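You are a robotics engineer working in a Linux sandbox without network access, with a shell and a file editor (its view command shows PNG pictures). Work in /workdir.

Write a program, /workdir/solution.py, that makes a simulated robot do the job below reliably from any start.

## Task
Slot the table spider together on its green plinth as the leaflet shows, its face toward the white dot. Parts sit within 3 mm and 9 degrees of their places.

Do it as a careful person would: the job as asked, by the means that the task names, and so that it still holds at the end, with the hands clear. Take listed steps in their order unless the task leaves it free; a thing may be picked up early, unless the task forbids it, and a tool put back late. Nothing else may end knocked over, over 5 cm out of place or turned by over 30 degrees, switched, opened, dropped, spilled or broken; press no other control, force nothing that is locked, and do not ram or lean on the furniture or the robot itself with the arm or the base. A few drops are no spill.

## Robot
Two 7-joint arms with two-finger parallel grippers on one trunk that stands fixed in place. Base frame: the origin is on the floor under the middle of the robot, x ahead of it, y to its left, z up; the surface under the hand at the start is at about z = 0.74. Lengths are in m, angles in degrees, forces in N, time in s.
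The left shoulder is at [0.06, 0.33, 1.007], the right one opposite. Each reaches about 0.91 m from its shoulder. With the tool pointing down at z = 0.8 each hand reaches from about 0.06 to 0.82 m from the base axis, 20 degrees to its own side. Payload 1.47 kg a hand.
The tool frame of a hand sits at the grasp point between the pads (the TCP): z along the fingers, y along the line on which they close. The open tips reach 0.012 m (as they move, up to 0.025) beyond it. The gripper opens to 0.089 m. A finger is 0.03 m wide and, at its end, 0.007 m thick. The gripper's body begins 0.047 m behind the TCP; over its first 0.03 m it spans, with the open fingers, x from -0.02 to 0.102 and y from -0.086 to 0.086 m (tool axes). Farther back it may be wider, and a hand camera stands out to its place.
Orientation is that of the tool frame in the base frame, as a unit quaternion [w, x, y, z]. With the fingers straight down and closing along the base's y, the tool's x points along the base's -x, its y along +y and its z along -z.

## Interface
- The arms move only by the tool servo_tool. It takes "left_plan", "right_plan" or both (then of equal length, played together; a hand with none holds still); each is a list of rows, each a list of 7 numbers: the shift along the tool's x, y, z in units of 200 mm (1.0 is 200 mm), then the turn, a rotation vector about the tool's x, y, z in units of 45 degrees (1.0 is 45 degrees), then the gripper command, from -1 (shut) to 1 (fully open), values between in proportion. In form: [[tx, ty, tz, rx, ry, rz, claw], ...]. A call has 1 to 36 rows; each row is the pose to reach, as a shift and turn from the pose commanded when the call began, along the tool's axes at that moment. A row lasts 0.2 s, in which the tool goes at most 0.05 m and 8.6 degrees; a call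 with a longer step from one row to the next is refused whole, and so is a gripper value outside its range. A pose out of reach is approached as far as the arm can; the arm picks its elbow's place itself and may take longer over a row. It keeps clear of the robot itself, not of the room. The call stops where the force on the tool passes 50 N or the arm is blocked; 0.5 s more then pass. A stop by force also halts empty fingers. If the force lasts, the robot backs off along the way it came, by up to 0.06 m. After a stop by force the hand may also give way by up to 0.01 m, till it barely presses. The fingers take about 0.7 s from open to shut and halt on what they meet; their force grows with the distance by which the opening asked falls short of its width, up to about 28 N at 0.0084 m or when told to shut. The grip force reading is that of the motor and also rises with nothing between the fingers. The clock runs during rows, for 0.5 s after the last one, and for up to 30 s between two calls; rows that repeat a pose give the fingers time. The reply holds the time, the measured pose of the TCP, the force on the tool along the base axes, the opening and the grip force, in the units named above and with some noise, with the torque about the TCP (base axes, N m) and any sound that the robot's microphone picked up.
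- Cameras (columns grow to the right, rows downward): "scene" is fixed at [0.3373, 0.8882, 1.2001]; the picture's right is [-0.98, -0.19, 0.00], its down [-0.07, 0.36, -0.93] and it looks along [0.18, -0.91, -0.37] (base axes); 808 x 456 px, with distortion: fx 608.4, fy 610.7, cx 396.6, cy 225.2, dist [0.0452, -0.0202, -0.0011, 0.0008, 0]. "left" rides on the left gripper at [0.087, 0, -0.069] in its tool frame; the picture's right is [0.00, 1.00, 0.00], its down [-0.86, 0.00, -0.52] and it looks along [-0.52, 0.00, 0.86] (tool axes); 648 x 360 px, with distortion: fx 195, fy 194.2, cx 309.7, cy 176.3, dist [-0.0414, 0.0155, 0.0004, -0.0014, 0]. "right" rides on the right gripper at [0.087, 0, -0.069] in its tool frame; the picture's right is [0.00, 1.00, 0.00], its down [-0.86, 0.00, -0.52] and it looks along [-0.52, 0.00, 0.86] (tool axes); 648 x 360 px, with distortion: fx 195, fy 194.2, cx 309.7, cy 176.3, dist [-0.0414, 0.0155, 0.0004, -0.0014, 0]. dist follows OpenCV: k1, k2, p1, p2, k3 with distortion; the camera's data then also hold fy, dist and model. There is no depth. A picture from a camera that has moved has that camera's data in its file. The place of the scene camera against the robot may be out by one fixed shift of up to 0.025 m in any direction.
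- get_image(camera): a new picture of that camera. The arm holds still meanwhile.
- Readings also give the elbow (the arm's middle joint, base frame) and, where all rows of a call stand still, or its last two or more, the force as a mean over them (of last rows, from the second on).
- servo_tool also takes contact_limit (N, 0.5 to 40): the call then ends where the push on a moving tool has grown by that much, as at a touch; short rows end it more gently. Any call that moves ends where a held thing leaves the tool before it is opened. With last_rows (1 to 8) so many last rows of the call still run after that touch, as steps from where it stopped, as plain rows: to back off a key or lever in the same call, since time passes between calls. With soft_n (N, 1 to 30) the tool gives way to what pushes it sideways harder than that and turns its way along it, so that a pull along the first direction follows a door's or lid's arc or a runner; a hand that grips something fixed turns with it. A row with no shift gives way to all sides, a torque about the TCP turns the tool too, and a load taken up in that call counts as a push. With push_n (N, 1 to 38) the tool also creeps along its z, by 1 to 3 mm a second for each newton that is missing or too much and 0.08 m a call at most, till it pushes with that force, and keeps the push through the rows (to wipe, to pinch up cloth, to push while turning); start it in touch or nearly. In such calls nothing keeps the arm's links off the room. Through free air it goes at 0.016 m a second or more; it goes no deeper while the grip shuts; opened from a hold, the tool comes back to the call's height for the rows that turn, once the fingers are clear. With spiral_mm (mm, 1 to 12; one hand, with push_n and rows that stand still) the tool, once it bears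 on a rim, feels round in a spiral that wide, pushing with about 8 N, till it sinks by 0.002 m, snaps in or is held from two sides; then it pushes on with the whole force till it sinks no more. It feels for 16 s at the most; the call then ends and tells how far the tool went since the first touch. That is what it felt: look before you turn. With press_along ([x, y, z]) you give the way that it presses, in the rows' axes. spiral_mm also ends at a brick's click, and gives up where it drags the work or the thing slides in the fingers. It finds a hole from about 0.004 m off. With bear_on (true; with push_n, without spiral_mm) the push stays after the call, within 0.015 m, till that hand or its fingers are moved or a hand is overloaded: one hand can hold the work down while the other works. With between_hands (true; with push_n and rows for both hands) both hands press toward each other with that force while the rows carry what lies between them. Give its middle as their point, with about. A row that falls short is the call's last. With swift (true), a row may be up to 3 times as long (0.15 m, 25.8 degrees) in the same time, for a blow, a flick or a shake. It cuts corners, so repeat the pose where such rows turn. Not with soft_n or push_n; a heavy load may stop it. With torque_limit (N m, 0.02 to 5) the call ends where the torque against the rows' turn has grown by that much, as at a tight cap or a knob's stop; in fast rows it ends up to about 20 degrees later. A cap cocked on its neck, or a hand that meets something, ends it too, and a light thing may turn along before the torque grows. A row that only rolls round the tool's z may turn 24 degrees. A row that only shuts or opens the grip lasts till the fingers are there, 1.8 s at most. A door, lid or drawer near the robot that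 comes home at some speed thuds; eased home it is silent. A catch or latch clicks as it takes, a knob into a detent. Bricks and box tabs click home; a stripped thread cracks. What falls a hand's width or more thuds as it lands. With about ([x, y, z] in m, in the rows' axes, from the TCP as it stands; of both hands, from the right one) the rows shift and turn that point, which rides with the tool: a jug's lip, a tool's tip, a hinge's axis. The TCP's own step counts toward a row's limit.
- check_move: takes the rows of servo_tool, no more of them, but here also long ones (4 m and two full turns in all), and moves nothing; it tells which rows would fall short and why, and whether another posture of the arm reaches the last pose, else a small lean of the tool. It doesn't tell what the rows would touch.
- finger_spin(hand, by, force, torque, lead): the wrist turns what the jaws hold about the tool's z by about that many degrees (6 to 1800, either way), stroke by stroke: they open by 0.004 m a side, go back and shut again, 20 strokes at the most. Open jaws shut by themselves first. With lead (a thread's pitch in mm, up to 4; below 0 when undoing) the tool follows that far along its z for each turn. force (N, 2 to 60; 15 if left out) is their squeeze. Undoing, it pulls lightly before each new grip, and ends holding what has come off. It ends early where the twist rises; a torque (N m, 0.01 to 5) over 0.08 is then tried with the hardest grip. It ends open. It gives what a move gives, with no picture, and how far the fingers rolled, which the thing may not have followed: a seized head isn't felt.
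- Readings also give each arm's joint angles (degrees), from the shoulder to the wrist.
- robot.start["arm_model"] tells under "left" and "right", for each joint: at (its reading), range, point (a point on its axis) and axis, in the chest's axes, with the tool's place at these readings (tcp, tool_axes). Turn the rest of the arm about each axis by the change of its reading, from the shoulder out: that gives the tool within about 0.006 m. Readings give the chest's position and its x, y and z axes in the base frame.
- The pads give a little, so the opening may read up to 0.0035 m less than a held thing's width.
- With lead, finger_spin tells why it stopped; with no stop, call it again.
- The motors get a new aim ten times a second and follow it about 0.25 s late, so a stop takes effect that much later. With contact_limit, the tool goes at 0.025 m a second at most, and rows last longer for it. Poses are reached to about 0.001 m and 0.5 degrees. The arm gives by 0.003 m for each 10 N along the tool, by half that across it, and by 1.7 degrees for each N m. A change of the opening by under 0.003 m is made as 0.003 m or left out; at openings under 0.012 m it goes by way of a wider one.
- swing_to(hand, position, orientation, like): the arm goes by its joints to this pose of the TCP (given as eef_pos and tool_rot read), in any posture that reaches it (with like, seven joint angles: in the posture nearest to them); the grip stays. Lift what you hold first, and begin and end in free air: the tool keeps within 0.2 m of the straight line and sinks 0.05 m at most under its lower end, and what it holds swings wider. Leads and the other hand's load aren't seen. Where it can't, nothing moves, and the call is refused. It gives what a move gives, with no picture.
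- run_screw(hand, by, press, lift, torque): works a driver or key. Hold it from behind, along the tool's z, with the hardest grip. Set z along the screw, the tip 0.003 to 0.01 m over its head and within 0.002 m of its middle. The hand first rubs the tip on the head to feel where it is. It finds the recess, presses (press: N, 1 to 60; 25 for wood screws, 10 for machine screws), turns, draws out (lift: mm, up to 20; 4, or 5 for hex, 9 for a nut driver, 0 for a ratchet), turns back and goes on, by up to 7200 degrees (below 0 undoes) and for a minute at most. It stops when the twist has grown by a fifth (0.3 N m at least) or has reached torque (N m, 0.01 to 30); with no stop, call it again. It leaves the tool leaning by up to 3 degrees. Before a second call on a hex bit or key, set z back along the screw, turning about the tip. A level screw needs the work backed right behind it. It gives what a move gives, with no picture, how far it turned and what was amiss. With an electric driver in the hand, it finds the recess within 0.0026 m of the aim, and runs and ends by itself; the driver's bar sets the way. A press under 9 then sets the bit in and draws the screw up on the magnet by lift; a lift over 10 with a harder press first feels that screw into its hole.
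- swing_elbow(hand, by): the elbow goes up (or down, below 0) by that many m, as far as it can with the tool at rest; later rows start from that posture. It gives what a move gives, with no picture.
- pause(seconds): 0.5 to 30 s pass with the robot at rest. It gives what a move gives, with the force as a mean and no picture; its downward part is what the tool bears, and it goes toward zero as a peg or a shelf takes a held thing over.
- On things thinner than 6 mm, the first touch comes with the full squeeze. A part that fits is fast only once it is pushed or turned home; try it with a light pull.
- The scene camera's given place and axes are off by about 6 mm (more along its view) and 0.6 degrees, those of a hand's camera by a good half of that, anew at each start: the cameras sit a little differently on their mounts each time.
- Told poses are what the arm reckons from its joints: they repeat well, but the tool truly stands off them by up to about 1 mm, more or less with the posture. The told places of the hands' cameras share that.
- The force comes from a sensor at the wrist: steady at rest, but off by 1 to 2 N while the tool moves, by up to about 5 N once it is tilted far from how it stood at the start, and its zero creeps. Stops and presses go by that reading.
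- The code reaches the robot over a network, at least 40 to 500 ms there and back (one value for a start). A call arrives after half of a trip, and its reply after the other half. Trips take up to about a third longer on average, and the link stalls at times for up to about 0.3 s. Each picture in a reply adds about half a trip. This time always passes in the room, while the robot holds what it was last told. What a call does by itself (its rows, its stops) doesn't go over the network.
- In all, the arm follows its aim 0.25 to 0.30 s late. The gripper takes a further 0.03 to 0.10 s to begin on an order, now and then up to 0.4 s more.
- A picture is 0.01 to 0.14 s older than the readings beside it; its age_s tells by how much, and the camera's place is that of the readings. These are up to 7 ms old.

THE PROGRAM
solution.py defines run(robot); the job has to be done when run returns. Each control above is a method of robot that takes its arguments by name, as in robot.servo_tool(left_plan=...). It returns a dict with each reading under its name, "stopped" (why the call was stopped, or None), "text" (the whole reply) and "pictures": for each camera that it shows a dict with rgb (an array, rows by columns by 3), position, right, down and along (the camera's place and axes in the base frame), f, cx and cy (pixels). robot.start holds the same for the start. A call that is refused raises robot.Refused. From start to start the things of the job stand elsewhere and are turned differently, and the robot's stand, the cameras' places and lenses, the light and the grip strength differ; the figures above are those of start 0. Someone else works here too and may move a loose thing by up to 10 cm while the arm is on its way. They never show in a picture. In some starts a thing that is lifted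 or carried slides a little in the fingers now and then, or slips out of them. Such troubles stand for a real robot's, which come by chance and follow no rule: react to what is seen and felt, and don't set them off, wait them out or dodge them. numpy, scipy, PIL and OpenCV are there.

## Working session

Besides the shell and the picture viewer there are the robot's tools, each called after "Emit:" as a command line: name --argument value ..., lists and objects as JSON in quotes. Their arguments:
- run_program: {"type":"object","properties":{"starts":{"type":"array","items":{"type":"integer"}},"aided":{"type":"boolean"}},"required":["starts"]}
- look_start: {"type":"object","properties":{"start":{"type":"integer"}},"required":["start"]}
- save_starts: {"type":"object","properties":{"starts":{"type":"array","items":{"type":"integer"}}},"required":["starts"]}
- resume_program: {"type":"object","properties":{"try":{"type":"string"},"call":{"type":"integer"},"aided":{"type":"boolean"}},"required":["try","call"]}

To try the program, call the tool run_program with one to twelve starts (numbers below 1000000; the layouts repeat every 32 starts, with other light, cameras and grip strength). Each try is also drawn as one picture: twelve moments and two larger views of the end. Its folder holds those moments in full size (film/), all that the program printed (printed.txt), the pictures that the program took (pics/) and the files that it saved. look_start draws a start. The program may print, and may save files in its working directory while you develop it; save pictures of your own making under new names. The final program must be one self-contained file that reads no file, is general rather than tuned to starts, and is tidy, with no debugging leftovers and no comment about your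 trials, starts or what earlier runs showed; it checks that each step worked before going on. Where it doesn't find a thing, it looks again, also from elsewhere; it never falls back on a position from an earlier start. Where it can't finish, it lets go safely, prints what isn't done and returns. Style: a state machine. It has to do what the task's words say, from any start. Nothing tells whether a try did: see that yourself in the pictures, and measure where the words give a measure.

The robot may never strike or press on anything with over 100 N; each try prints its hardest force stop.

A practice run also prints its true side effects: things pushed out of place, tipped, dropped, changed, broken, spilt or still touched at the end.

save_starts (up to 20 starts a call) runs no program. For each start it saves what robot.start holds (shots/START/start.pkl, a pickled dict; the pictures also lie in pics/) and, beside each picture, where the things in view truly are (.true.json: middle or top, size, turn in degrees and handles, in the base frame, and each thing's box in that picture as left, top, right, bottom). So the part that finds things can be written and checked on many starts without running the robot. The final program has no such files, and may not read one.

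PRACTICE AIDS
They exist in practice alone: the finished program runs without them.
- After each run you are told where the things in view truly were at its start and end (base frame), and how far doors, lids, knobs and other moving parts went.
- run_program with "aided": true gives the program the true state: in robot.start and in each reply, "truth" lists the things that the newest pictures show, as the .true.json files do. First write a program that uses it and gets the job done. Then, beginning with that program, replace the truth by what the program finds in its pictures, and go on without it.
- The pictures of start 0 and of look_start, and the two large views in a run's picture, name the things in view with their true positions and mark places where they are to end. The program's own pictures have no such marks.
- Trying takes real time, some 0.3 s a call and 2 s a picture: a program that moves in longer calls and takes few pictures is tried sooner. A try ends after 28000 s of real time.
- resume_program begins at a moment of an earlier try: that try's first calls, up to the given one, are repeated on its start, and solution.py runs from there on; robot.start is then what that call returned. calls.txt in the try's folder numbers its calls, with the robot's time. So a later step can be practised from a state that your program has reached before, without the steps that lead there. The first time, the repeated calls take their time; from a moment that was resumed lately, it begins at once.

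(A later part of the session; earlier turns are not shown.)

```bash
cd /workdir && cat src/p5_plan.py src/p6_bench.py
```

```text
# ---------------------------------------------------------------------------------------------
# Planning grips, and where the free hand watches from
# ---------------------------------------------------------------------------------------------
@dataclass
class Plan:
    """Which hand takes a part, the tool's pose on that part, and whether it goes in turned round."""
    hand: str
    grasp: np.ndarray
    flip: np.ndarray
    cost: float


def grasp_of(plate, lean=0.0, offset=0.0):
    """The tool's pose in the frame of the plate that it holds."""
    return shift(offset, 0, plate.grip_height) @ turn("y", lean) @ shift(z=finger_reach(THICK)) @ POINTING_DOWN


def grasps_of(plate):
    """The plate's grasps, each with a cost; the plain ones come first."""
    if plate is SPINE:
        ways = [(lean, offset) for lean in (0, -10, 10, -18, 20, 30) for offset in (0, -20, 20, -35, 35)]
    else:
        ways = [(lean, -4 * (lean > 25)) for lean in (0, 8, 16, 24, 32)]
    return sorted((((lean / 8) ** 2 + (offset / 20) ** 2, grasp_of(plate, lean, offset * MM)) for lean, offset in ways),
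                  key=lambda way: way[0])


def seat_of(plate, notch):
    """The plate's final pose on the plinth."""
    if plate is SPINE:
        return shift(z=-TAB_DEPTH)
    return shift(notch * MM, 0, NOTCH_FLOOR - plate.slot_top) @ turn("z", 90)


def carrying_height(plate):
    """The height of the TCP at which the held plate clears everything."""
    return TALLEST + 0.012 + plate.grip_height + finger_reach(THICK)


def lifted(pose, height):
    return moved(pose, UP * max(height - pose[2, 3], 0))


def plan_transfer(hand, plate, source, target, allowed=lambda tool: True):
    """The cheapest way for this hand to take the plate from one pose to the other, or None."""
    plans = []
    for cost, grasp in grasps_of(plate):
        if plans and cost > plans[0].cost:
            break
        for first in FLIPS:
            pick = source @ first @ grasp
            if not (reaches(hand, pick) and reaches(hand, moved(pick, 0.025 * UP))):
                continue
            for second in [first] if plate is SPINE else FLIPS:
                place = target @ second @ grasp
                if reaches(hand, place) and reaches(hand, moved(place, 0.07 * UP)) and allowed(pick):
                    swing = abs(coordinates(hand, pick)[3] - coordinates(hand, place)[3])
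                    awkward = 0.3 * (place[1, 0] * SIDE[hand] < 0)
                    plans.append(Plan(hand, first @ grasp, second @ first, cost + swing / 400 + awkward))
        plans.sort(key=lambda plan: plan.cost)
    return plans[0] if plans else None


def board_gap(board, pose, other):
    """The room between a board at this pose and another one."""
    return other.shape.beyond(apply(inv(other.pose) @ pose, board.shape.points)).min()


def plan_watch(arms, hand, part, tool, others):
    """Poses from which this hand's camera sees a part in the other hand, the best first."""
    worker, place = OTHER[hand], tool @ part.pose
    spot = apply(place, (0, 0, part.shape.mouth + 0.01))
    marks = apply(place, part.shape.points[::3])
    taken = np.vstack([arm_balls(worker, moved(tool, rise * UP)) for rise in (-0.06, 0, 0.03)] + [np.insert(marks, 3, 0, axis=1)])
    candidates = []
    for bearing, distance, aside, lean in product(range(0, 360, 15), (0.17, 0.21, 0.26), (-60, -35, 35, 60), (0, 25)):
        facing = abs(place[:3, 1] @ turn("z", bearing)[:3, 0])
        eye = apply(frame(spot) @ turn("z", bearing), (-distance, 0, 0.5 * distance))
        pose = tool_pose((0, 0, 0), bearing + aside, lean)
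        pose = lifted(moved(pose, eye - apply(pose, CAMERA_IN_TOOL[:3, 3])), TALLEST + 0.05)
        camera = pose @ CAMERA_IN_TOOL
        local = apply(inv(camera), spot)
        if facing > 0.25 and local[2] > 0.8 * abs(local[0]) + 0.01 and local[2] > 1.5 * abs(local[1]) and reaches(hand, pose):
            size = (unit(camera[:3, 3] - spot) @ place[:3, 1]) ** 2 / norm(local)
            behind = max(pose[0, 3], camera[0, 3]) - spot[0]
            if behind < 0.1 and clearance(arm_balls(hand, pose), taken) > 0.035:
                candidates.append((size * (1 - 0.004 * lean), pose))
    candidates.sort(key=lambda candidate: -candidate[0])

    def worth(candidate):
        size, pose = candidate
        camera = pose @ CAMERA_IN_TOOL
        picture = dict(zip(("right", "down", "along", "position"), camera[:3].T), rgb=np.zeros((360, 648, 3)), f=195, cx=310, cy=176)
        view = View(picture, hand, arms.mount[hand], {worker: tool}, {hand: 0.0, worker: THICK})
        seen = view.sees(marks, others)
        return size * (seen.mean() + seen[norm(marks - spot, axis=1) < 0.015].mean()) ** 2

    return [pose for _, pose in sorted(candidates[:50], key=worth, reverse=True)]


# ---------------------------------------------------------------------------------------------
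# Planning how to get a fallen part back into a hand
# ---------------------------------------------------------------------------------------------
FINGER_HALF = 15.5 * MM
PLAY = 12 * MM                # by which the fingers stand wider than what they are to take
CAMERA_AND_WRIST = np.array([((0.06, -0.024, -0.11), (0.104, 0.024, -0.048)), ((-0.055, -0.07, -0.3), (0.075, 0.07, -0.105))])


@dataclass
class Pinch:
    """A grip on a plate: the hand, the tool's pose on the plate and the width between the pads."""
    hand: str
    grasp: np.ndarray
    width: float
    play: float = PLAY


def tilt(pose):
    """How far a tool is from pointing down."""
    return float(np.degrees(np.arccos(np.clip(-pose[2, 2], -1, 1))))


def hand_solids(gap):
    return np.vstack([hand_boxes(gap), CAMERA_AND_WRIST])


def hand_points(gap):
    grid = np.array(list(product(np.linspace(0, 1, 7), np.linspace(0, 1, 3), np.linspace(0, 1, 7))))
    return np.vstack([low + grid * (high - low) for low, high in hand_solids(gap)])


def hand_room(tool, gap, points):
    """How near the nearest of the points comes to the hand."""
    local, solids = apply(inv(tool), points)[:, None], hand_solids(gap)
    return np.maximum(solids[:, 0] - local, local - solids[:, 1]).max(2).min(initial=0.05)


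def approach(tool):
    """The poses by which a hand comes to a grip."""
    back = tool @ shift(z=-0.03)
    return [moved(back, 0.05 * UP), moved(back, 0.025 * UP), back, tool @ shift(z=-0.015), tool]


class Clutter:
    """What a hand has to keep clear of near the table."""

    def __init__(self, things):
        self.boards = [thing for thing in things if isinstance(thing.shape, Board)]
        self.points = np.vstack([np.zeros((1, 3))] + [apply(thing.place(), np.vstack([thing.shape.points[::3], thing.shape.inside[::8]]))
                                                    for thing in things if thing not in self.boards])

    def room(self, hand, tool, gap):
        """The least room on the way to this pose; below zero if the hand cannot get there."""
        if tilt(tool) > 50 or not (reaches(hand, tool) and reaches(hand, approach(tool)[1])):
            return -1.0
        hull = apply(tool, hand_points(gap))
        over_ground = (hull[:, 2] - ground_height(hull, self.boards)).min() + 3 * MM
        near = self.points[norm(self.points - tool[:3, 3], axis=1) < 0.2]
        return over_ground if over_ground < 0 else min(hand_room(pose, gap, near) for pose in approach(tool)) - THICK / 2

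    def free_spots(self):
        """Places on the racks where a part can be laid down, the roomiest first."""
        spots = np.vstack([apply(board.pose, [(x, y, 0) for x in np.arange(-0.08, 0.081, 0.02) for y in np.arange(-0.09, 0.07, 0.02)])
                           for board in self.boards if board.shape is not PLINTH])
        room = np.minimum(norm(spots[:, None, :2] - self.points[:, :2], axis=2).min(1), 0.1)
        return spots[np.argsort(0.02 * np.abs(spots[:, 1]) - room)]


def edge_pinches(plate, pose):
    """Grasps (cost, tool's pose on the plate, width) on two opposite edges of a plate, from its upper face."""
    inward, grasps = np.array([0, -1.0 if pose[2, 1] > 0 else 1.0, 0]), []
    for point, way, normal in zip(plate.points[::3], plate.ways[::3], plate.normals[::3]):
        along, across = ((plate.points - point) @ np.array([way, -normal]).T).T
        width = across[(np.abs(along) < 1 * MM) & (across > 2 * MM)].min(initial=1)
        strip = across[(np.abs(along) < FINGER_HALF + 2 * MM) & (across > -0.02) & (across < width + 0.02)]
        if 6 * MM < width < FULL_GAP - PLAY and np.ptp(strip) < width + 1.6 * MM:
            site = frame(point - normal * width / 2 + inward * THICK / 2, np.array([np.cross(normal, inward), normal, inward]).T)
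            for pitch in 0, -15, 15, -30, 30:
                corner = shift(x=-3 * MM * np.sign(pitch)) @ turn("y", pitch) @ shift(x=FINGER_HALF * np.sign(pitch))
                grasps.append(((pitch / 15) ** 2, site @ corner @ shift(z=-finger_reach(width)), width))
    return grasps


def face_pinches(plate):
    """Grasps on the two faces of a plate, from any side."""
    return [(1.0, frame(point - 10 * MM * normal, np.array([np.cross(across, -normal), across, -normal]).T) @ shift(z=-finger_reach(THICK)), THICK)
            for point, normal in zip(plate.points[::6], plate.normals[::6]) for across in np.array([(0, 1, 0), (0, -1, 0)])
            if plate.hides(point[None] - 6 * MM * normal + (0, 0.01, 0), point - 6 * MM * normal - (0, 0.01, 0), -1 * MM)[0]]


def roomy_pinches(part, grasps, clutter, random):
    """Those of the grasps that a hand can get to, the best first."""
    ranked = []
    for hand, (cost, grasp, width) in product(HANDS, grasps):
        tool = part.pose @ grasp
        room = clutter.room(hand, tool, width + PLAY)
        if room > 0 and (width > THICK or hand_room(grasp, width + PLAY, part.shape.points) > 2 * MM):
            leverage = norm(apply(grasp, (0, 0, finger_reach(width))) - part.shape.middle)
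            ranked.append((cost + (tilt(tool) / 30) ** 2 + 0.012 / (room + 0.002) + 10 * leverage + random.random(), Pinch(hand, grasp, width)))
    return [pinch for _, pinch in sorted(ranked, key=lambda entry: entry[0])]


def plan_handover(pinch, plate, middle, target):
    """The pose in which to hold out a plate that is pinched by its edges, and the other hand's plan, if any."""
    giver, taker = pinch.hand, OTHER[pinch.hand]
    facing = FLIPS[int(pinch.grasp[1, 2] * SIDE[giver] > 0)]
    hull = np.vstack([apply(pinch.grasp, hand_points(gap)) for gap in (pinch.width, pinch.width + PLAY)])

    def easy(hand, tool):
        return tilt(tool) < 63 and reaches(hand, tool) and 50 < winding(hand, tool) < 310

    for swivel, slope in product((0, -30, 30), (45, 30, 60)):
        pose = frame(middle) @ turn("z", swivel) @ turn("x", slope * SIDE[giver]) @ facing @ shift(z=-plate.grip_height)
        if easy(giver, pose @ pinch.grasp):
            plan = plan_transfer(taker, plate, pose, target, lambda tool: easy(taker, tool) and min(
                hand_room(inv(pose) @ tool @ shift(z=-back), THICK + 1.5 * PLAY, hull) for back in (0, 0.02, 0.04)) > 1.5 * MM)
            if plan:
                return pose, plan
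    return None, None


# ---------------------------------------------------------------------------------------------
# What is where
# ---------------------------------------------------------------------------------------------
STEPS = [(SPINE, 0)] + LEAFLET
BOARD_SPREAD = spread(4, 4, 1, 0.3, 0.3, 1.5)
WIDE_SEARCH = (10, 7, 5, 3, 2, 1.5)


def pooled(result):
    """The share of all the fitted outlines that has an edge."""
    return sum(share * count for share, count in result.values()) / max(sum(count for _, count in result.values()), 30)


def sits_at(part, seat):
    """Whether a part's pose is, within what the task allows, the given one."""
    miss = to_step(inv(seat @ frame(part.shape.middle)) @ part.pose @ frame(part.shape.middle))
    return norm(miss[:3]) < 2.3 * MM and norm(miss[3:]) < 6


class Bench:
    """The boards and the parts. A part is borne by a rack, a hand or the plinth, or else it is loose."""

    def __init__(self):
        self.plinth = Thing(PLINTH, np.eye(4))
        self.racks = [Thing(shape, np.eye(4)) for shape in (DISC_RACK, LEG_RACK)]
        self.boards = [self.plinth] + self.racks
        self.parts = [Thing(plate, pose, rack) for rack in self.racks for plate, pose in rack.shape.slots]
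        self.lost = set(self.boards)
        self.dragged = {board: np.zeros(3) for board in self.boards}
        self.seated = []

    def group(self, board):
        return [board] + [part for part in self.parts if part.bearer is board]

    def scene(self, *but):
        """The things whose places are known."""
        return [thing for thing in self.boards + self.parts if not {thing, thing.bearer} & self.lost and thing not in but]

    def waiting(self, plate):
        return [part for part in self.parts if part.shape is plate and part not in self.seated]

    def next_seat(self):
        return seat_of(*STEPS[len(self.seated)])

    def hand_for(self, position):
        return "left" if position[1] > self.plinth.pose[1, 3] else "right"

    def find(self, board, views, roughly_known):
        """Search the views for a board whose place is unknown."""
        held = [part for part in self.parts if part.bearer in HANDS]
        group, guesses, last = self.group(board), [], board.pose
        for pose, score in find_boards(views, board.shape, 1 if board is self.plinth else 3, held):
            for angle in range(0, 360, 90 if board is self.plinth else 180):
                board.pose = pose @ turn("z", angle)
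                if board is self.plinth:
                    evidence = dot_brightness(views, board.pose, group[1:])
                elif group[1:]:
                    evidence = np.mean([colour_share(views, part, group)[0] for part in group[1:]])
                else:
                    evidence = float(norm(to_step(inv(last) @ board.pose) / np.repeat([0.15, 60], 3)) < 1)
                if score > 0.35 and evidence > 0.3:
                    guesses.append((evidence * score, board.pose))
        for _, board.pose in sorted(guesses, key=lambda guess: -guess[0])[:2]:
            slacks = {view.slack: spread(3, 3, 8, 0.5, 0.5, 0.5) for view in roughly_known}
            result = fit(views, group, {board: spread(6, 6, 0.5, 0.2, 0.2, 3), **slacks}, group + held, WIDE_SEARCH)
            if pooled(result) > 0.5:
                self.lost.discard(board)
                return
        board.pose = last

    def track(self, board, views):
        """Fit a board and what stands on it to new views; it is lost if it is no longer there."""
        before = board.pose
        result = fit(views, self.group(board), {board: BOARD_SPREAD}, self.scene())
        if max(result[board][0] * (result[board][1] > 80), pooled(result)) < 0.6:
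            board.pose = before
            self.lost.add(board)
            raise Trouble(f"the {board.shape.name} is not where it was")
        return result

    def find_part(self, part, views, spot):
        """Search the views for a loose part near a spot. Returns the share of its outline that is borne out."""
        others = self.scene(part)
        found = find_loose(views, part.shape, spot, self.boards, [thing for thing in others if thing not in self.boards])
        guesses = [part.pose]
        for pose, score in found:
            middles = np.array([apply(guess, part.shape.middle) for guess in guesses[1:]]).reshape(-1, 3)
            if score > 0.3 and len(guesses) < 4 and (norm(middles - apply(pose, part.shape.middle), axis=1) > 5 * MM).all():
                guesses.append(pose)
        guesses.append(self.plinth.pose @ self.next_seat())
        share, part.pose = max(((settle(views, part, guess, others), part.pose) for guess in guesses), key=lambda outcome: outcome[0])
        return share

    def plinth_pull(self, placer=None):
        """The shift of the plinth that brings the remaining notches within easy reach.

        A placer is the hand that is to put in the next part, if that is not the one on its rack's side.
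        """
        home = {plate: self.hand_for(rack.pose[:3, 3]) for rack in self.racks for plate, _ in rack.shape.slots}
        jobs = [(home[plate], plate, seat_of(plate, notch)) for plate, notch in STEPS[len(self.seated):]]
        if placer:
            jobs[0] = (placer, *jobs[0][1:])
        nearest = min(rack.pose[0, 3] - self.dragged[rack][0] for rack in self.racks) - 0.06

        def cost(pull):
            pose = moved(self.plinth.pose, pull)
            reserve = moved(pose, (0.006 * (norm(pull) > 0), 0, 0))
            plans = [plan_transfer(hand, plate, reserve @ seat, reserve @ seat) for hand, plate, seat in jobs]
            total = max(plan.cost if plan else 1000 for plan in plans)
            if norm(pull):
                squeeze = max(0.008 - min(board_gap(self.plinth, pose, rack) for rack in self.racks), 0)
                total += (1 if len(self.seated) == 1 else 100) + 20 * norm(pull) + 200 * max(nearest - pose[0, 3], 0) + 2000 * squeeze
            return total

        pulls = [np.array([-back, side, 0]) for back in np.arange(0, max(self.plinth.pose[0, 3] - nearest + 0.06, 0.01), 0.015)
                 for side in (0, -0.02, 0.02)]
        return pulls[0] if cost(pulls[0]) < 2 else min(pulls, key=cost)
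```

```bash
cd /workdir && cat src/p7_job.py
```

```text
# ---------------------------------------------------------------------------------------------
# The job: each state is a method that returns the next one
# ---------------------------------------------------------------------------------------------
MOST_TROUBLES = 30
TRIES_A_HOLD = 4


class Job:
    def __init__(self, robot):
        self.arms, self.bench = Arms(robot), Bench()
        self.random = np.random.default_rng(0)
        self.calibrated = set()
        self.part = None              # the part in work
        self.plan = None              # how it goes to its seat
        self.pinch = None             # how it is taken, or held
        self.handover = None          # where it changes hands
        self.onward = None            # the state that goes on with it once it is in a hand
        self.pull = None              # the board to drag, and by how much
        self.drop = 0.0               # how far the held part is over its seat
        self.put_off = set()          # loose parts that wait while their twin goes first
        self.troubles = self.tries = 0

    def run(self):
        state = self.survey
        while state:
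            try:
                state = state()
            except (Trouble, self.arms.robot.Refused) as trouble:
                print(f"{state.__name__}: {trouble}")
                self.troubles += 1
                self.tries += 1
                if state == self.finish:
                    break
                state = self.recover if self.troubles <= MOST_TROUBLES + 2 else self.finish
        missing = [plate.name for plate, _ in STEPS[len(self.bench.seated):]]
        print("Not done: " + ", ".join(missing) if missing else "The spider is together.")

    # ----- looking round ---------------------------------------------------------------------

    def survey(self):
        """Find the plinth and the racks, if need be from several places."""
        arms, bench = self.arms, self.bench
        for place in None, (0.47, 0.17, 20), (0.55, 0.25, 280), (0.5, 0.3, 70):
            for hand in HANDS:
                if place and hand != self.holder():
                    arms.travel(hand, tool_pose((place[0], place[1] * SIDE[hand], 1.02), place[2] * SIDE[hand]))
            views = arms.look(*HANDS)
            for board in bench.boards:
                if board in bench.lost:
                    bench.find(board, views, [view for view in views if view.hand not in self.calibrated])
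            if bench.lost.isdisjoint(bench.boards):
                return self.calibrate
        raise Trouble("cannot see the " + " and the ".join(board.shape.name for board in bench.boards if board in bench.lost))

    def calibrate(self):
        """Learn how each camera sits on its hand, from several views of the same boards."""
        arms, bench = self.arms, self.bench
        for hand in [hand for hand in HANDS if hand not in self.calibrated]:
            arms.take_turn(hand)
            arms.opening[hand] = 0.0
            boards = [bench.plinth, max(bench.racks, key=lambda rack: SIDE[hand] * rack.pose[1, 3])]
            focus, views = np.mean([board.pose[:3, 3] for board in boards], axis=0), []
            for yaw, lean, back, height in (30, 0, 0.12, 0.22), (100, 20, 0.03, 0.19), (190, 0, 0.02, 0.18), (270, 0, 0.03, 0.17):
                pose = frame(focus) @ tool_pose((0, 0, height), yaw * SIDE[hand], lean)
                arms.travel(hand, within_reach(hand, moved(pose, back * unit(pose[:3, 0] * (1, 1, 0)))))
                views += arms.look(hand)
            free = {arms.mount[hand]: spread(3, 3, 7, 0.5, 0.5, 0.5), **{board: spread(8, 8, 0.5, 0.15, 0.15, 3) for board in boards},
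                    **{view.slack: spread(0.3, 0.3, 0.3, 0.06, 0.06, 0.06) for view in views}}
            fit(views, boards, free, bench.scene(), WIDE_SEARCH)
            for view, board in product(views, boards):
                result = fit([view], bench.group(board), {board: spread(1, 1, 0.5)}, bench.scene(), (1.5,))
                if result[board][1] > 60 and max(result[board][0], pooled(result)) < 0.5:
                    arms.mount[hand].pose = np.eye(4)
                    bench.lost.add(board)
                    raise Trouble(f"the views of the {board.shape.name} do not agree")
            self.calibrated.add(hand)
        return self.choose

    def look_around(self, spot):
        """Five views of a spot from all sides; the boards near it are fitted to them."""
        arms, bench, views = self.arms, self.bench, []
        hand = bench.hand_for(spot)
        arms.take_turn(hand)
        arms.opening[hand] = 0.0
        for yaw, x, y in (70, -0.13, -0.09), (70, 0, -0.03), (110, 0.1, -0.09), (250, 0.1, 0.09), (290, -0.13, 0.09):
            pose = tool_pose((0, 0, EMPTY_HEIGHT + 0.01), yaw * SIDE[hand])
            eye = np.array([spot[0] + x, spot[1] + y * SIDE[hand], 0])
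            arms.travel(hand, within_reach(hand, moved(pose, eye - CAMERA_IN_TOOL[0, 3] * pose[:3, 0])))
            views += arms.look(hand)
        for board in bench.boards:
            if norm(board.pose[:2, 3] - spot[:2]) < 0.25:
                bench.track(board, views)
        return views

    # ----- taking a part from its rack ---------------------------------------------------------

    def choose(self):
        """Pick out the leaflet's next part and a way to carry it; bring things within reach first."""
        bench = self.bench
        if self.holder():
            return self.onward if self.tries < TRIES_A_HOLD else self.lay_down
        if len(bench.seated) == len(STEPS):
            return self.put_back
        plate = STEPS[len(bench.seated)][0]
        self.part = min(bench.waiting(plate), key=lambda part: (2 * (part in self.put_off) + (part.bearer is not None),
                                                                -part.place()[0, 3] if plate is SHORT else part.place()[0, 3]))
        if self.part.bearer is None:
            return self.search
        self.pull = bench.plinth, bench.plinth_pull() if bench.seated else np.zeros(3)
        if self.pull[1].any():
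            return self.drag
        hand = bench.hand_for(self.part.bearer.pose[:3, 3])
        for back in np.arange(0, 0.12, 0.005):
            self.plan = plan_transfer(hand, plate, moved(self.part.place(), (-back, 0, 0)), bench.plinth.pose @ bench.next_seat())
            if self.plan:
                self.pull = self.part.bearer, np.array([-back - 0.006, 0, 0])
                return self.drag if back else self.pick
        raise Trouble(f"no way to carry the {plate.name} to its place")

    def close_on(self, hand, part, grasp):
        """Close the fingers on a part that stands in a board. Returns its pose in the tool frame."""
        arms, bench, board = self.arms, self.bench, part.bearer
        arms.take_turn(hand)
        arms.opening[hand] = 0.04 if board in bench.racks or len(bench.seated) < 2 else 0.008
        arms.travel(hand, within_reach(hand, moved(lifted(part.place() @ grasp, EMPTY_HEIGHT), (-0.03, 0, 0))))
        bench.track(board, arms.look(hand))
        arms.go(hand, moved(part.place() @ grasp, 0.028 * UP), step=0.02)
        views = arms.look(hand)
        share, count = bench.track(board, views)[part]
        if count > 30 and share < 0.4 and board in bench.racks:
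            self.let_slip(part)
            raise Trouble(f"the {part.shape.name} is not in its slot")
        if arms.feel(hand, arms.aim[hand] @ inv(views[0].tools[hand]) @ part.place() @ grasp, 6) > 2 * MM:
            raise Trouble(f"something is in the way of the fingers at the {part.shape.name}")
        views = arms.look(hand)
        bench.track(board, views)
        if not arms.grab(hand, THICK):
            if board in bench.racks:
                self.let_slip(part)
            raise Trouble(f"the fingers did not get the {part.shape.name}")
        seen = to_step(grasp @ inv(views[0].tools[hand]) @ part.place())
        return inv(grasp) @ from_step(seen * (1, 0, 1, 0, 1, 0))

    def drag(self):
        """Slide a board over the table by a part that stands in it."""
        arms, bench, (board, pull), ways = self.arms, self.bench, self.pull, []
        for hand, part, flip in product(HANDS, bench.group(board)[1:], FLIPS):
            for cost, grasp in grasps_of(part.shape) if part.shape is not SPINE or len(bench.seated) < 2 else ():
                tool = part.place() @ flip @ grasp
                if all(reaches(hand, moved(tool, by)) for by in (0 * UP, 0.03 * UP, pull)):
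                    ways.append((cost + 30 * norm(tool[:2, 3] - board.pose[:2, 3]) + stretch(hand, tool)
                                 + 100 * (board is bench.plinth and part is not bench.seated[-1]), hand, part, flip @ grasp))
        if not ways:
            raise Trouble(f"cannot reach the {board.shape.name}")
        _, hand, part, grasp = min(ways, key=lambda way: way[0])
        self.close_on(hand, part, grasp)
        start = arms.aim[hand]
        arms.feel(hand, moved(start, pull), 14, step=0.005)
        done = (arms.aim[hand] - start)[:3, 3] * (1, 1, 0)
        board.pose = moved(board.pose, done)
        bench.dragged[board] += done
        arms.grip(hand, 0.03 if board in bench.racks or len(bench.seated) < 2 else 0.008)
        arms.go(hand, moved(arms.aim[hand], 0.03 * UP), step=0.015)
        bench.track(board, arms.look(hand))
        return self.choose

    def pick(self):
        """Take the part and draw it out of its slot."""
        self.pinch, self.onward = Pinch(self.plan.hand, self.plan.grasp, THICK), self.carry
        return self.draw_out(self.close_on(self.plan.hand, self.part, self.plan.grasp), 0.022 * UP)

    def draw_out(self, in_tool, way):
        """Note that the part is in the hand, and move it gently off what it rests on."""
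        arms, hand = self.arms, self.pinch.hand
        self.part.pose, self.part.bearer, self.tries = in_tool, hand, 0
        self.put_off.discard(self.part)
        if arms.feel(hand, moved(arms.aim[hand], way), 12) > 4 * MM:
            self.let_slip(self.part)
            raise Trouble(f"the {self.part.shape.name} did not come along")
        return self.onward

    def holder(self):
        return self.part.bearer if self.part and self.part.bearer in HANDS else None

    def check_grip(self):
        if not self.arms.holds(self.pinch.hand, self.pinch.width):
            raise Trouble(f"the {self.part.shape.name} has slipped out of the fingers")

    def let_slip(self, part):
        """Note that a part is loose, somewhere near where it was last."""
        part.pose, part.bearer = part.place(self.arms.poses()), None
        self.bench.lost.add(part)

    # ----- putting it in its place -------------------------------------------------------------

    def target(self):
        """The pose on the plinth that the part in hand goes to."""
        return self.bench.next_seat() @ self.plan.flip

    def hover_height(self, close):
        """How far over its seat the part is held: just over the slot, or clear of the seated parts."""
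        plate = self.part.shape
        if plate is SPINE:
            return TAB_DEPTH + (0.004 if close else 0.025)
        tops = [SPINE_TOP] + [other.pose[2, 3] + min(other.shape.height, 0.077) for other in self.bench.seated[-2:] if not close]
        return max(tops) + (0.005 if close else 0.012) - plate.mouth - self.target()[2, 3]

    def over_seat(self, height):
        return self.bench.plinth.pose @ shift(z=height) @ self.target() @ inv(self.part.pose)

    def carry(self):
        """Bring the part over its place, and the other hand to where it can watch."""
        arms, bench, hand, part = self.arms, self.bench, self.plan.hand, self.part
        height = carrying_height(part.shape)
        arms.rest(OTHER[hand])
        arms.travel(hand, within_reach(hand, lifted(self.over_seat(0), height)), height)
        self.check_grip()
        bench.track(bench.plinth, arms.look(hand))
        arms.go(hand, self.over_seat(self.hover_height(False)), step=0.02)
        arms.opening[OTHER[hand]] = 0.0
        poses = plan_watch(arms, OTHER[hand], part, arms.aim[hand], bench.scene(part))
        if not poses:
            raise Trouble("there is no place to watch from")
        arms.travel(OTHER[hand], poses[6 * self.tries % len(poses)])
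        return self.align

    def look_together(self):
        """Views of the plinth from the working hand and from the watching one, tied together."""
        bench, hand = self.bench, self.plan.hand
        own, other = views = self.arms.look(hand, OTHER[hand])
        bench.track(bench.plinth, [own])
        fit([other], bench.group(bench.plinth), {other.slack: spread(2, 2, 2, 0.5, 0.5, 0.5)}, bench.scene())
        return views, {bench.plinth: BOARD_SPREAD, other.slack: spread(1, 1, 1, 0.3, 0.3, 0.3)}

    def measure(self):
        """Fit the held part, which may have slid, and the plinth. Returns the tool's pose as its camera tells it."""
        bench, part = self.bench, self.part
        self.check_grip()
        views, free = self.look_together()
        last, outcomes = part.pose, []
        for give, reaches_px, favour in (0.5, (2, 1.5), 0.03), (5, WIDE_SEARCH, 0):
            part.pose = last
            share = fit(views, [part], {part: spread(give, 0.3, give, 0.3, give, 0.3)}, bench.scene(), reaches_px)[part][0]
            outcomes.append((share + favour, part.pose))
        share, part.pose = max(outcomes, key=lambda outcome: outcome[0])
        if share < 0.5:
            part.pose = last
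            raise Trouble(f"cannot make out the {part.shape.name} in the fingers")
        fit(views, bench.group(bench.plinth) + [part], {**free, part: spread(0.5, 0.2, 0.5, 0.2, 0.5, 0.2)}, bench.scene(), (2, 1.5))
        return views[0].tools[self.plan.hand]

    def align(self):
        """Come down to just over the slot, correcting by what both cameras see."""
        arms, hand = self.arms, self.plan.hand
        for attempt in range(6):
            tool = self.measure()
            goal = self.over_seat(self.hover_height(True))
            mouth = self.part.pose @ shift(z=self.part.shape.mouth)
            miss = to_step(inv(goal @ mouth) @ tool @ mouth)
            if norm(miss[:2]) < (0.5 + 0.15 * attempt) * MM and abs(miss[2]) < 2.5 * MM and norm(miss[3:]) < 1.5:
                self.drop = self.hover_height(True) + miss[2]
                return self.seat
            step = arms.aim[hand] @ inv(tool) @ goal
            arms.go(hand, lifted(step, arms.aim[hand][2, 3]), step, step=0.012)
        raise Trouble(f"cannot hold the {self.part.shape.name} steady over its slot")

    def seat(self):
        """Lower the part into its slot. The spine, or a part that has missed twice, feels for the slot."""
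        arms, hand = self.arms, self.plan.hand
        start = arms.aim[hand]
        bottom = moved(start, -(self.drop + 2 * MM) * UP)
        short = arms.feel(hand, bottom, 5, step=0.003) - 2 * MM
        if short > 3.5 * MM and (self.part.shape is SPINE or self.tries >= 2):
            arms.play(hand, [arms.aim[hand]] * 3, push_n=12, spiral_mm=3, press_along=(start[:3, :3].T @ -UP).tolist())
            arms.aim[hand] = arms.pose(hand)
            short = arms.aim[hand][2, 3] - bottom[2, 3] - 2 * MM
        self.check_grip()
        if short > 3.5 * MM:
            arms.go(hand, start, step=0.008)
            raise Trouble(f"the {self.part.shape.name} stopped {short / MM:.0f} mm over its seat")
        return self.release

    def release(self):
        """Open just enough to clear the part but not its neighbour, and draw the hand up."""
        arms, bench, hand, part = self.arms, self.bench, self.plan.hand, self.part
        arms.grip(hand, 0.02 if part.shape is SPINE else 0.008)
        part.pose, part.bearer = self.target(), bench.plinth
        aside = moved(arms.aim[hand], -0.8 * MM * bench.plinth.pose[:3, 0])
        arms.go(hand, aside, moved(aside, 0.02 * UP), moved(aside, 0.065 * UP), step=0.01)
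        return self.verify

    def sits_right(self, part, views, free):
        seat = part.pose
        result = fit(views, self.bench.group(self.bench.plinth) if free else [part], {**free, part: spread(1, 1, 4, 2, 3, 2)}, self.bench.scene())
        right, part.pose = result[part][0] > 0.5 and sits_at(part, seat), seat
        return right

    def verify(self):
        """See that the part sits in its place."""
        if not self.sits_right(self.part, *self.look_together()):
            raise Trouble(f"the {self.part.shape.name} does not sit right")
        self.bench.seated.append(self.part)
        self.arms.rest(OTHER[self.plan.hand])
        return self.choose

    # ----- getting a fallen part back ----------------------------------------------------------

    def search(self):
        """Look for the loose part round its last place, then over the whole table."""
        bench, part = self.bench, self.part
        bench.lost.add(part)
        last = apply(part.pose, part.shape.middle)
        others = [board.pose[:3, 3] + (x, 0, 0) for board in bench.boards for x in (-0.08, 0.1)]
        for spot in [last] + sorted(others, key=lambda spot: norm(spot - last)):
            for _ in range(3):
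                share = bench.find_part(part, self.look_around(spot), spot)
                place = apply(part.pose, part.shape.middle)
                if share > 0.6 and norm(place[:2] - spot[:2]) < 0.07:
                    bench.lost.discard(part)
                    return self.retrieve
                if share < 0.45 or norm(place[:2] - spot[:2]) < 0.02:
                    break
                spot = place
        part.pose = frame(last - part.shape.middle)
        self.put_off.add(part)
        raise Trouble(f"cannot find the {part.shape.name}")

    def retrieve(self):
        """Choose how to take the loose part: by its faces if it stands, by its edges if it lies."""
        bench, part, plate = self.bench, self.part, self.part.shape
        seat, clutter = bench.plinth.pose @ bench.next_seat(), Clutter(bench.scene(part))
        for flip in FLIPS[:1] if plate is SPINE else FLIPS:
            if sits_at(part, seat @ flip):
                part.pose, part.bearer = bench.next_seat() @ flip, bench.plinth
                bench.seated.append(part)
                return self.choose
        for play in 2 * PLAY, PLAY, PLAY / 3:
            plans = [plan_transfer(hand, plate, part.pose, seat, lambda tool: clutter.room(hand, tool, THICK + play) > (play - PLAY) / 4)
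                     for hand in HANDS]
            if any(plans):
                self.plan = min(filter(None, plans), key=lambda plan: plan.cost)
                self.pinch, self.onward = Pinch(self.plan.hand, self.plan.grasp, THICK, play), self.carry
                return self.pick_up
        pinches = roomy_pinches(part, edge_pinches(plate, part.pose), clutter, self.random)
        middle = (max(0.52, min(rack.pose[0, 3] for rack in bench.racks) - 0.1), 0, 0.97)
        for self.pinch in pinches[:80]:
            self.handover, self.plan = plan_handover(self.pinch, plate, middle, seat)
            if self.plan:
                self.onward = self.hand_over
                return self.pick_up
        for taker in {OTHER[pinch.hand] for pinch in pinches if bench.seated}:
            self.pull = bench.plinth, bench.plinth_pull(taker)
            if self.pull[1].any():
                return self.drag
        pinches += roomy_pinches(part, face_pinches(plate), clutter, self.random)
        if pinches:
            self.pinch, self.onward = pinches[0], self.lay_down
            self.troubles += 1
            return self.pick_up
        self.put_off.add(part)
        raise Trouble(f"no way to get at the {plate.name}")

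    def pick_up(self):
        """Take the loose part. Fingers that take it by its edges first feel for the surface beside it."""
        arms, part, pinch, hand = self.arms, self.part, self.pinch, self.pinch.hand
        arms.take_turn(hand)
        arms.opening[hand] = pinch.width + pinch.play
        path = approach(part.pose @ pinch.grasp)
        arms.travel(hand, within_reach(hand, path[0]))
        arms.go(hand, *path[1:3], step=0.015)
        views = arms.look(hand)
        share, count = fit(views, [part], {part: spread(1, 0.2, 1, 0.2, 1, 0.2)}, self.bench.scene(), (3, 2, 1.5))[part]
        if count > 60 and share < 0.35:
            raise Trouble(f"the {part.shape.name} has moved")
        goal = arms.aim[hand] @ inv(views[0].tools[hand]) @ part.pose @ pinch.grasp
        growth = finger_reach(pinch.width) - finger_reach(pinch.width + pinch.play)
        beyond = (growth + 2 * MM) * (pinch.width > THICK)
        if arms.feel(hand, goal @ shift(z=beyond), 4, step=0.003) > beyond + 2.8 * MM:
            raise Trouble(f"something is in the way of the fingers at the {part.shape.name}")
        if beyond:
            arms.go(hand, arms.aim[hand] @ shift(z=-growth - 0.3 * MM))
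        if not arms.grab(hand, pinch.width):
            raise Trouble(f"the fingers did not get the {part.shape.name}")
        in_tool = inv(arms.aim[hand]) @ goal @ inv(pinch.grasp) if beyond else inv(pinch.grasp)
        return self.draw_out(in_tool, 0.025 * unit(UP - goal[:3, 2]))

    def hand_over(self):
        """Hold the part out aslant; the other hand takes it by its faces."""
        arms, part, giver, taker = self.arms, self.part, self.pinch.hand, self.plan.hand
        arms.rest(taker)
        arms.travel(giver, self.handover @ self.pinch.grasp, TALLEST + 0.05 + part.shape.half_width)
        self.check_grip()
        arms.opening[taker] = THICK + 1.5 * PLAY
        tool = part.place(arms.poses()) @ self.plan.grasp
        arms.travel(taker, tool @ shift(z=-0.12))
        arms.go(taker, tool @ shift(z=-0.04), step=0.02)
        views = arms.look(giver, taker)
        free = {part: spread(3, 1, 3, 4, 6, 4), views[1].slack: spread(0.7, 0.7, 0.7, 0.15, 0.15, 0.15)}
        if fit(views, [part], free, [], WIDE_SEARCH)[part][0] < 0.4:
            raise Trouble(f"cannot make out the {part.shape.name} in the fingers")
        tool = part.place(arms.poses()) @ self.plan.grasp
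        arms.go(taker, tool @ shift(z=-0.03), step=0.02)
        if arms.feel(taker, tool, 3) > 2 * MM or not arms.grab(taker, THICK):
            raise Trouble(f"the {taker} hand did not get the {part.shape.name}")
        arms.grip(giver, self.pinch.width + self.pinch.play)
        part.pose, part.bearer = inv(self.plan.grasp), taker
        self.pinch, self.onward, self.tries = Pinch(taker, self.plan.grasp, THICK), self.carry, 0
        arms.go(giver, arms.aim[giver] @ shift(z=-0.08), step=0.02)
        return self.carry

    def lay_down(self):
        """Lay the held part on a free place of a rack, from where it can be taken anew."""
        arms, part, hand, width = self.arms, self.part, self.pinch.hand, self.pinch.width
        clutter = Clutter(self.bench.scene(part))
        for spot, yaw in product(clutter.free_spots(), self.random.permutation(np.arange(45, 316, 45))):
            tool = tool_pose(spot, yaw * SIDE[hand], 0, 35 * (width == THICK))
            body = apply(tool @ part.pose, part.shape.points[::3])
            lowest = min(body[:, 2].min() - THICK / 2, apply(tool, hand_points(width))[:, 2].min())
            by = np.r_[(spot - body.mean(0))[:2], spot[2] - lowest + 1 * MM]
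            tool = moved(tool, by)
            if clutter.room(hand, tool, width + PLAY) > 4 * MM and norm((body + by)[:, None, :2] - clutter.points[:, :2], axis=2).min() > 0.012:
                break
        else:
            raise Trouble(f"there is no room to lay the {part.shape.name} down")
        height = TALLEST + 0.05 + part.shape.half_width
        arms.rest(OTHER[hand])
        arms.travel(hand, within_reach(hand, lifted(tool, height)), height)
        arms.go(hand, moved(tool, 0.025 * UP), step=0.02)
        arms.feel(hand, tool, 4)
        self.let_slip(part)
        return self.recover

    # ----- ending ------------------------------------------------------------------------------

    def recover(self):
        """Get the empty hands clear, then look for whatever has moved."""
        arms, bench, part = self.arms, self.bench, self.part
        if self.holder() and not arms.holds(self.holder(), self.pinch.width):
            self.let_slip(part)
        if part and part.bearer is bench.plinth and part not in bench.seated:
            self.let_slip(part)
        for hand in sorted(HANDS, key=lambda hand: arms.aim[hand][2, 3], reverse=True):
            if hand != self.holder():
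                arms.withdraw(hand)
        if self.troubles > MOST_TROUBLES:
            return self.lay_down if self.holder() else self.finish
        return self.calibrate if bench.lost.isdisjoint(bench.boards) else self.survey

    def put_back(self):
        """Push the plinth back to where it stood, with the open fingers on its near edge."""
        arms, bench, plinth = self.arms, self.bench, self.bench.plinth
        way = -bench.dragged[plinth]
        while norm(way) > 0.03 and min(board_gap(plinth, moved(plinth.pose, way), rack) for rack in bench.racks) < 2 * MM:
            way = 0.9 * way
        if norm(way) <= 0.03:
            return self.review
        inward = max((sign * plinth.pose[:3, axis] for sign in (1, -1) for axis in (0, 1)), key=lambda axis: axis @ way)
        corner = plinth.pose[:3, 3] - inward * (PLINTH.half[0] + 0.008) - 3.5 * MM * UP
        tool = tool_pose(corner, heading(inward), 10) @ shift(x=FINGER_HALF, z=-finger_reach(FULL_GAP))
        hand = max(HANDS, key=lambda hand: wrap(winding(hand, moved(tool, way))))
        arms.take_turn(hand)
        arms.opening[hand] = FULL_GAP
        arms.travel(hand, moved(lifted(tool, EMPTY_HEIGHT), -0.02 * inward))
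        before = plinth.pose
        bench.track(plinth, arms.look(hand))
        tool = plinth.pose @ inv(before) @ tool
        arms.go(hand, moved(tool, 0.03 * UP - 0.01 * inward), step=0.02)
        if arms.feel(hand, tool, 4) > 2 * MM:
            raise Trouble("something is in the way of the fingers at the plinth")
        done = way - unit(way) * arms.feel(hand, moved(tool, way + 0.008 * inward), 14, step=0.005)
        plinth.pose, bench.dragged[plinth] = moved(plinth.pose, done), np.zeros(3)
        clear = moved(arms.aim[hand], -0.02 * inward)
        arms.go(hand, moved(clear, 4 * MM * UP), lifted(clear, EMPTY_HEIGHT), step=0.02)
        return self.review

    def review(self):
        """Look the finished spider over."""
        views = self.look_around(self.bench.plinth.pose[:3, 3])
        for part in self.bench.seated:
            if not self.sits_right(part, views, {}):
                print(f"Not sure that the {part.shape.name} still sits right.")
        return self.finish

    def finish(self):
        for hand in HANDS:
            self.arms.withdraw(hand)


def run(robot):
    Job(robot).run()
```

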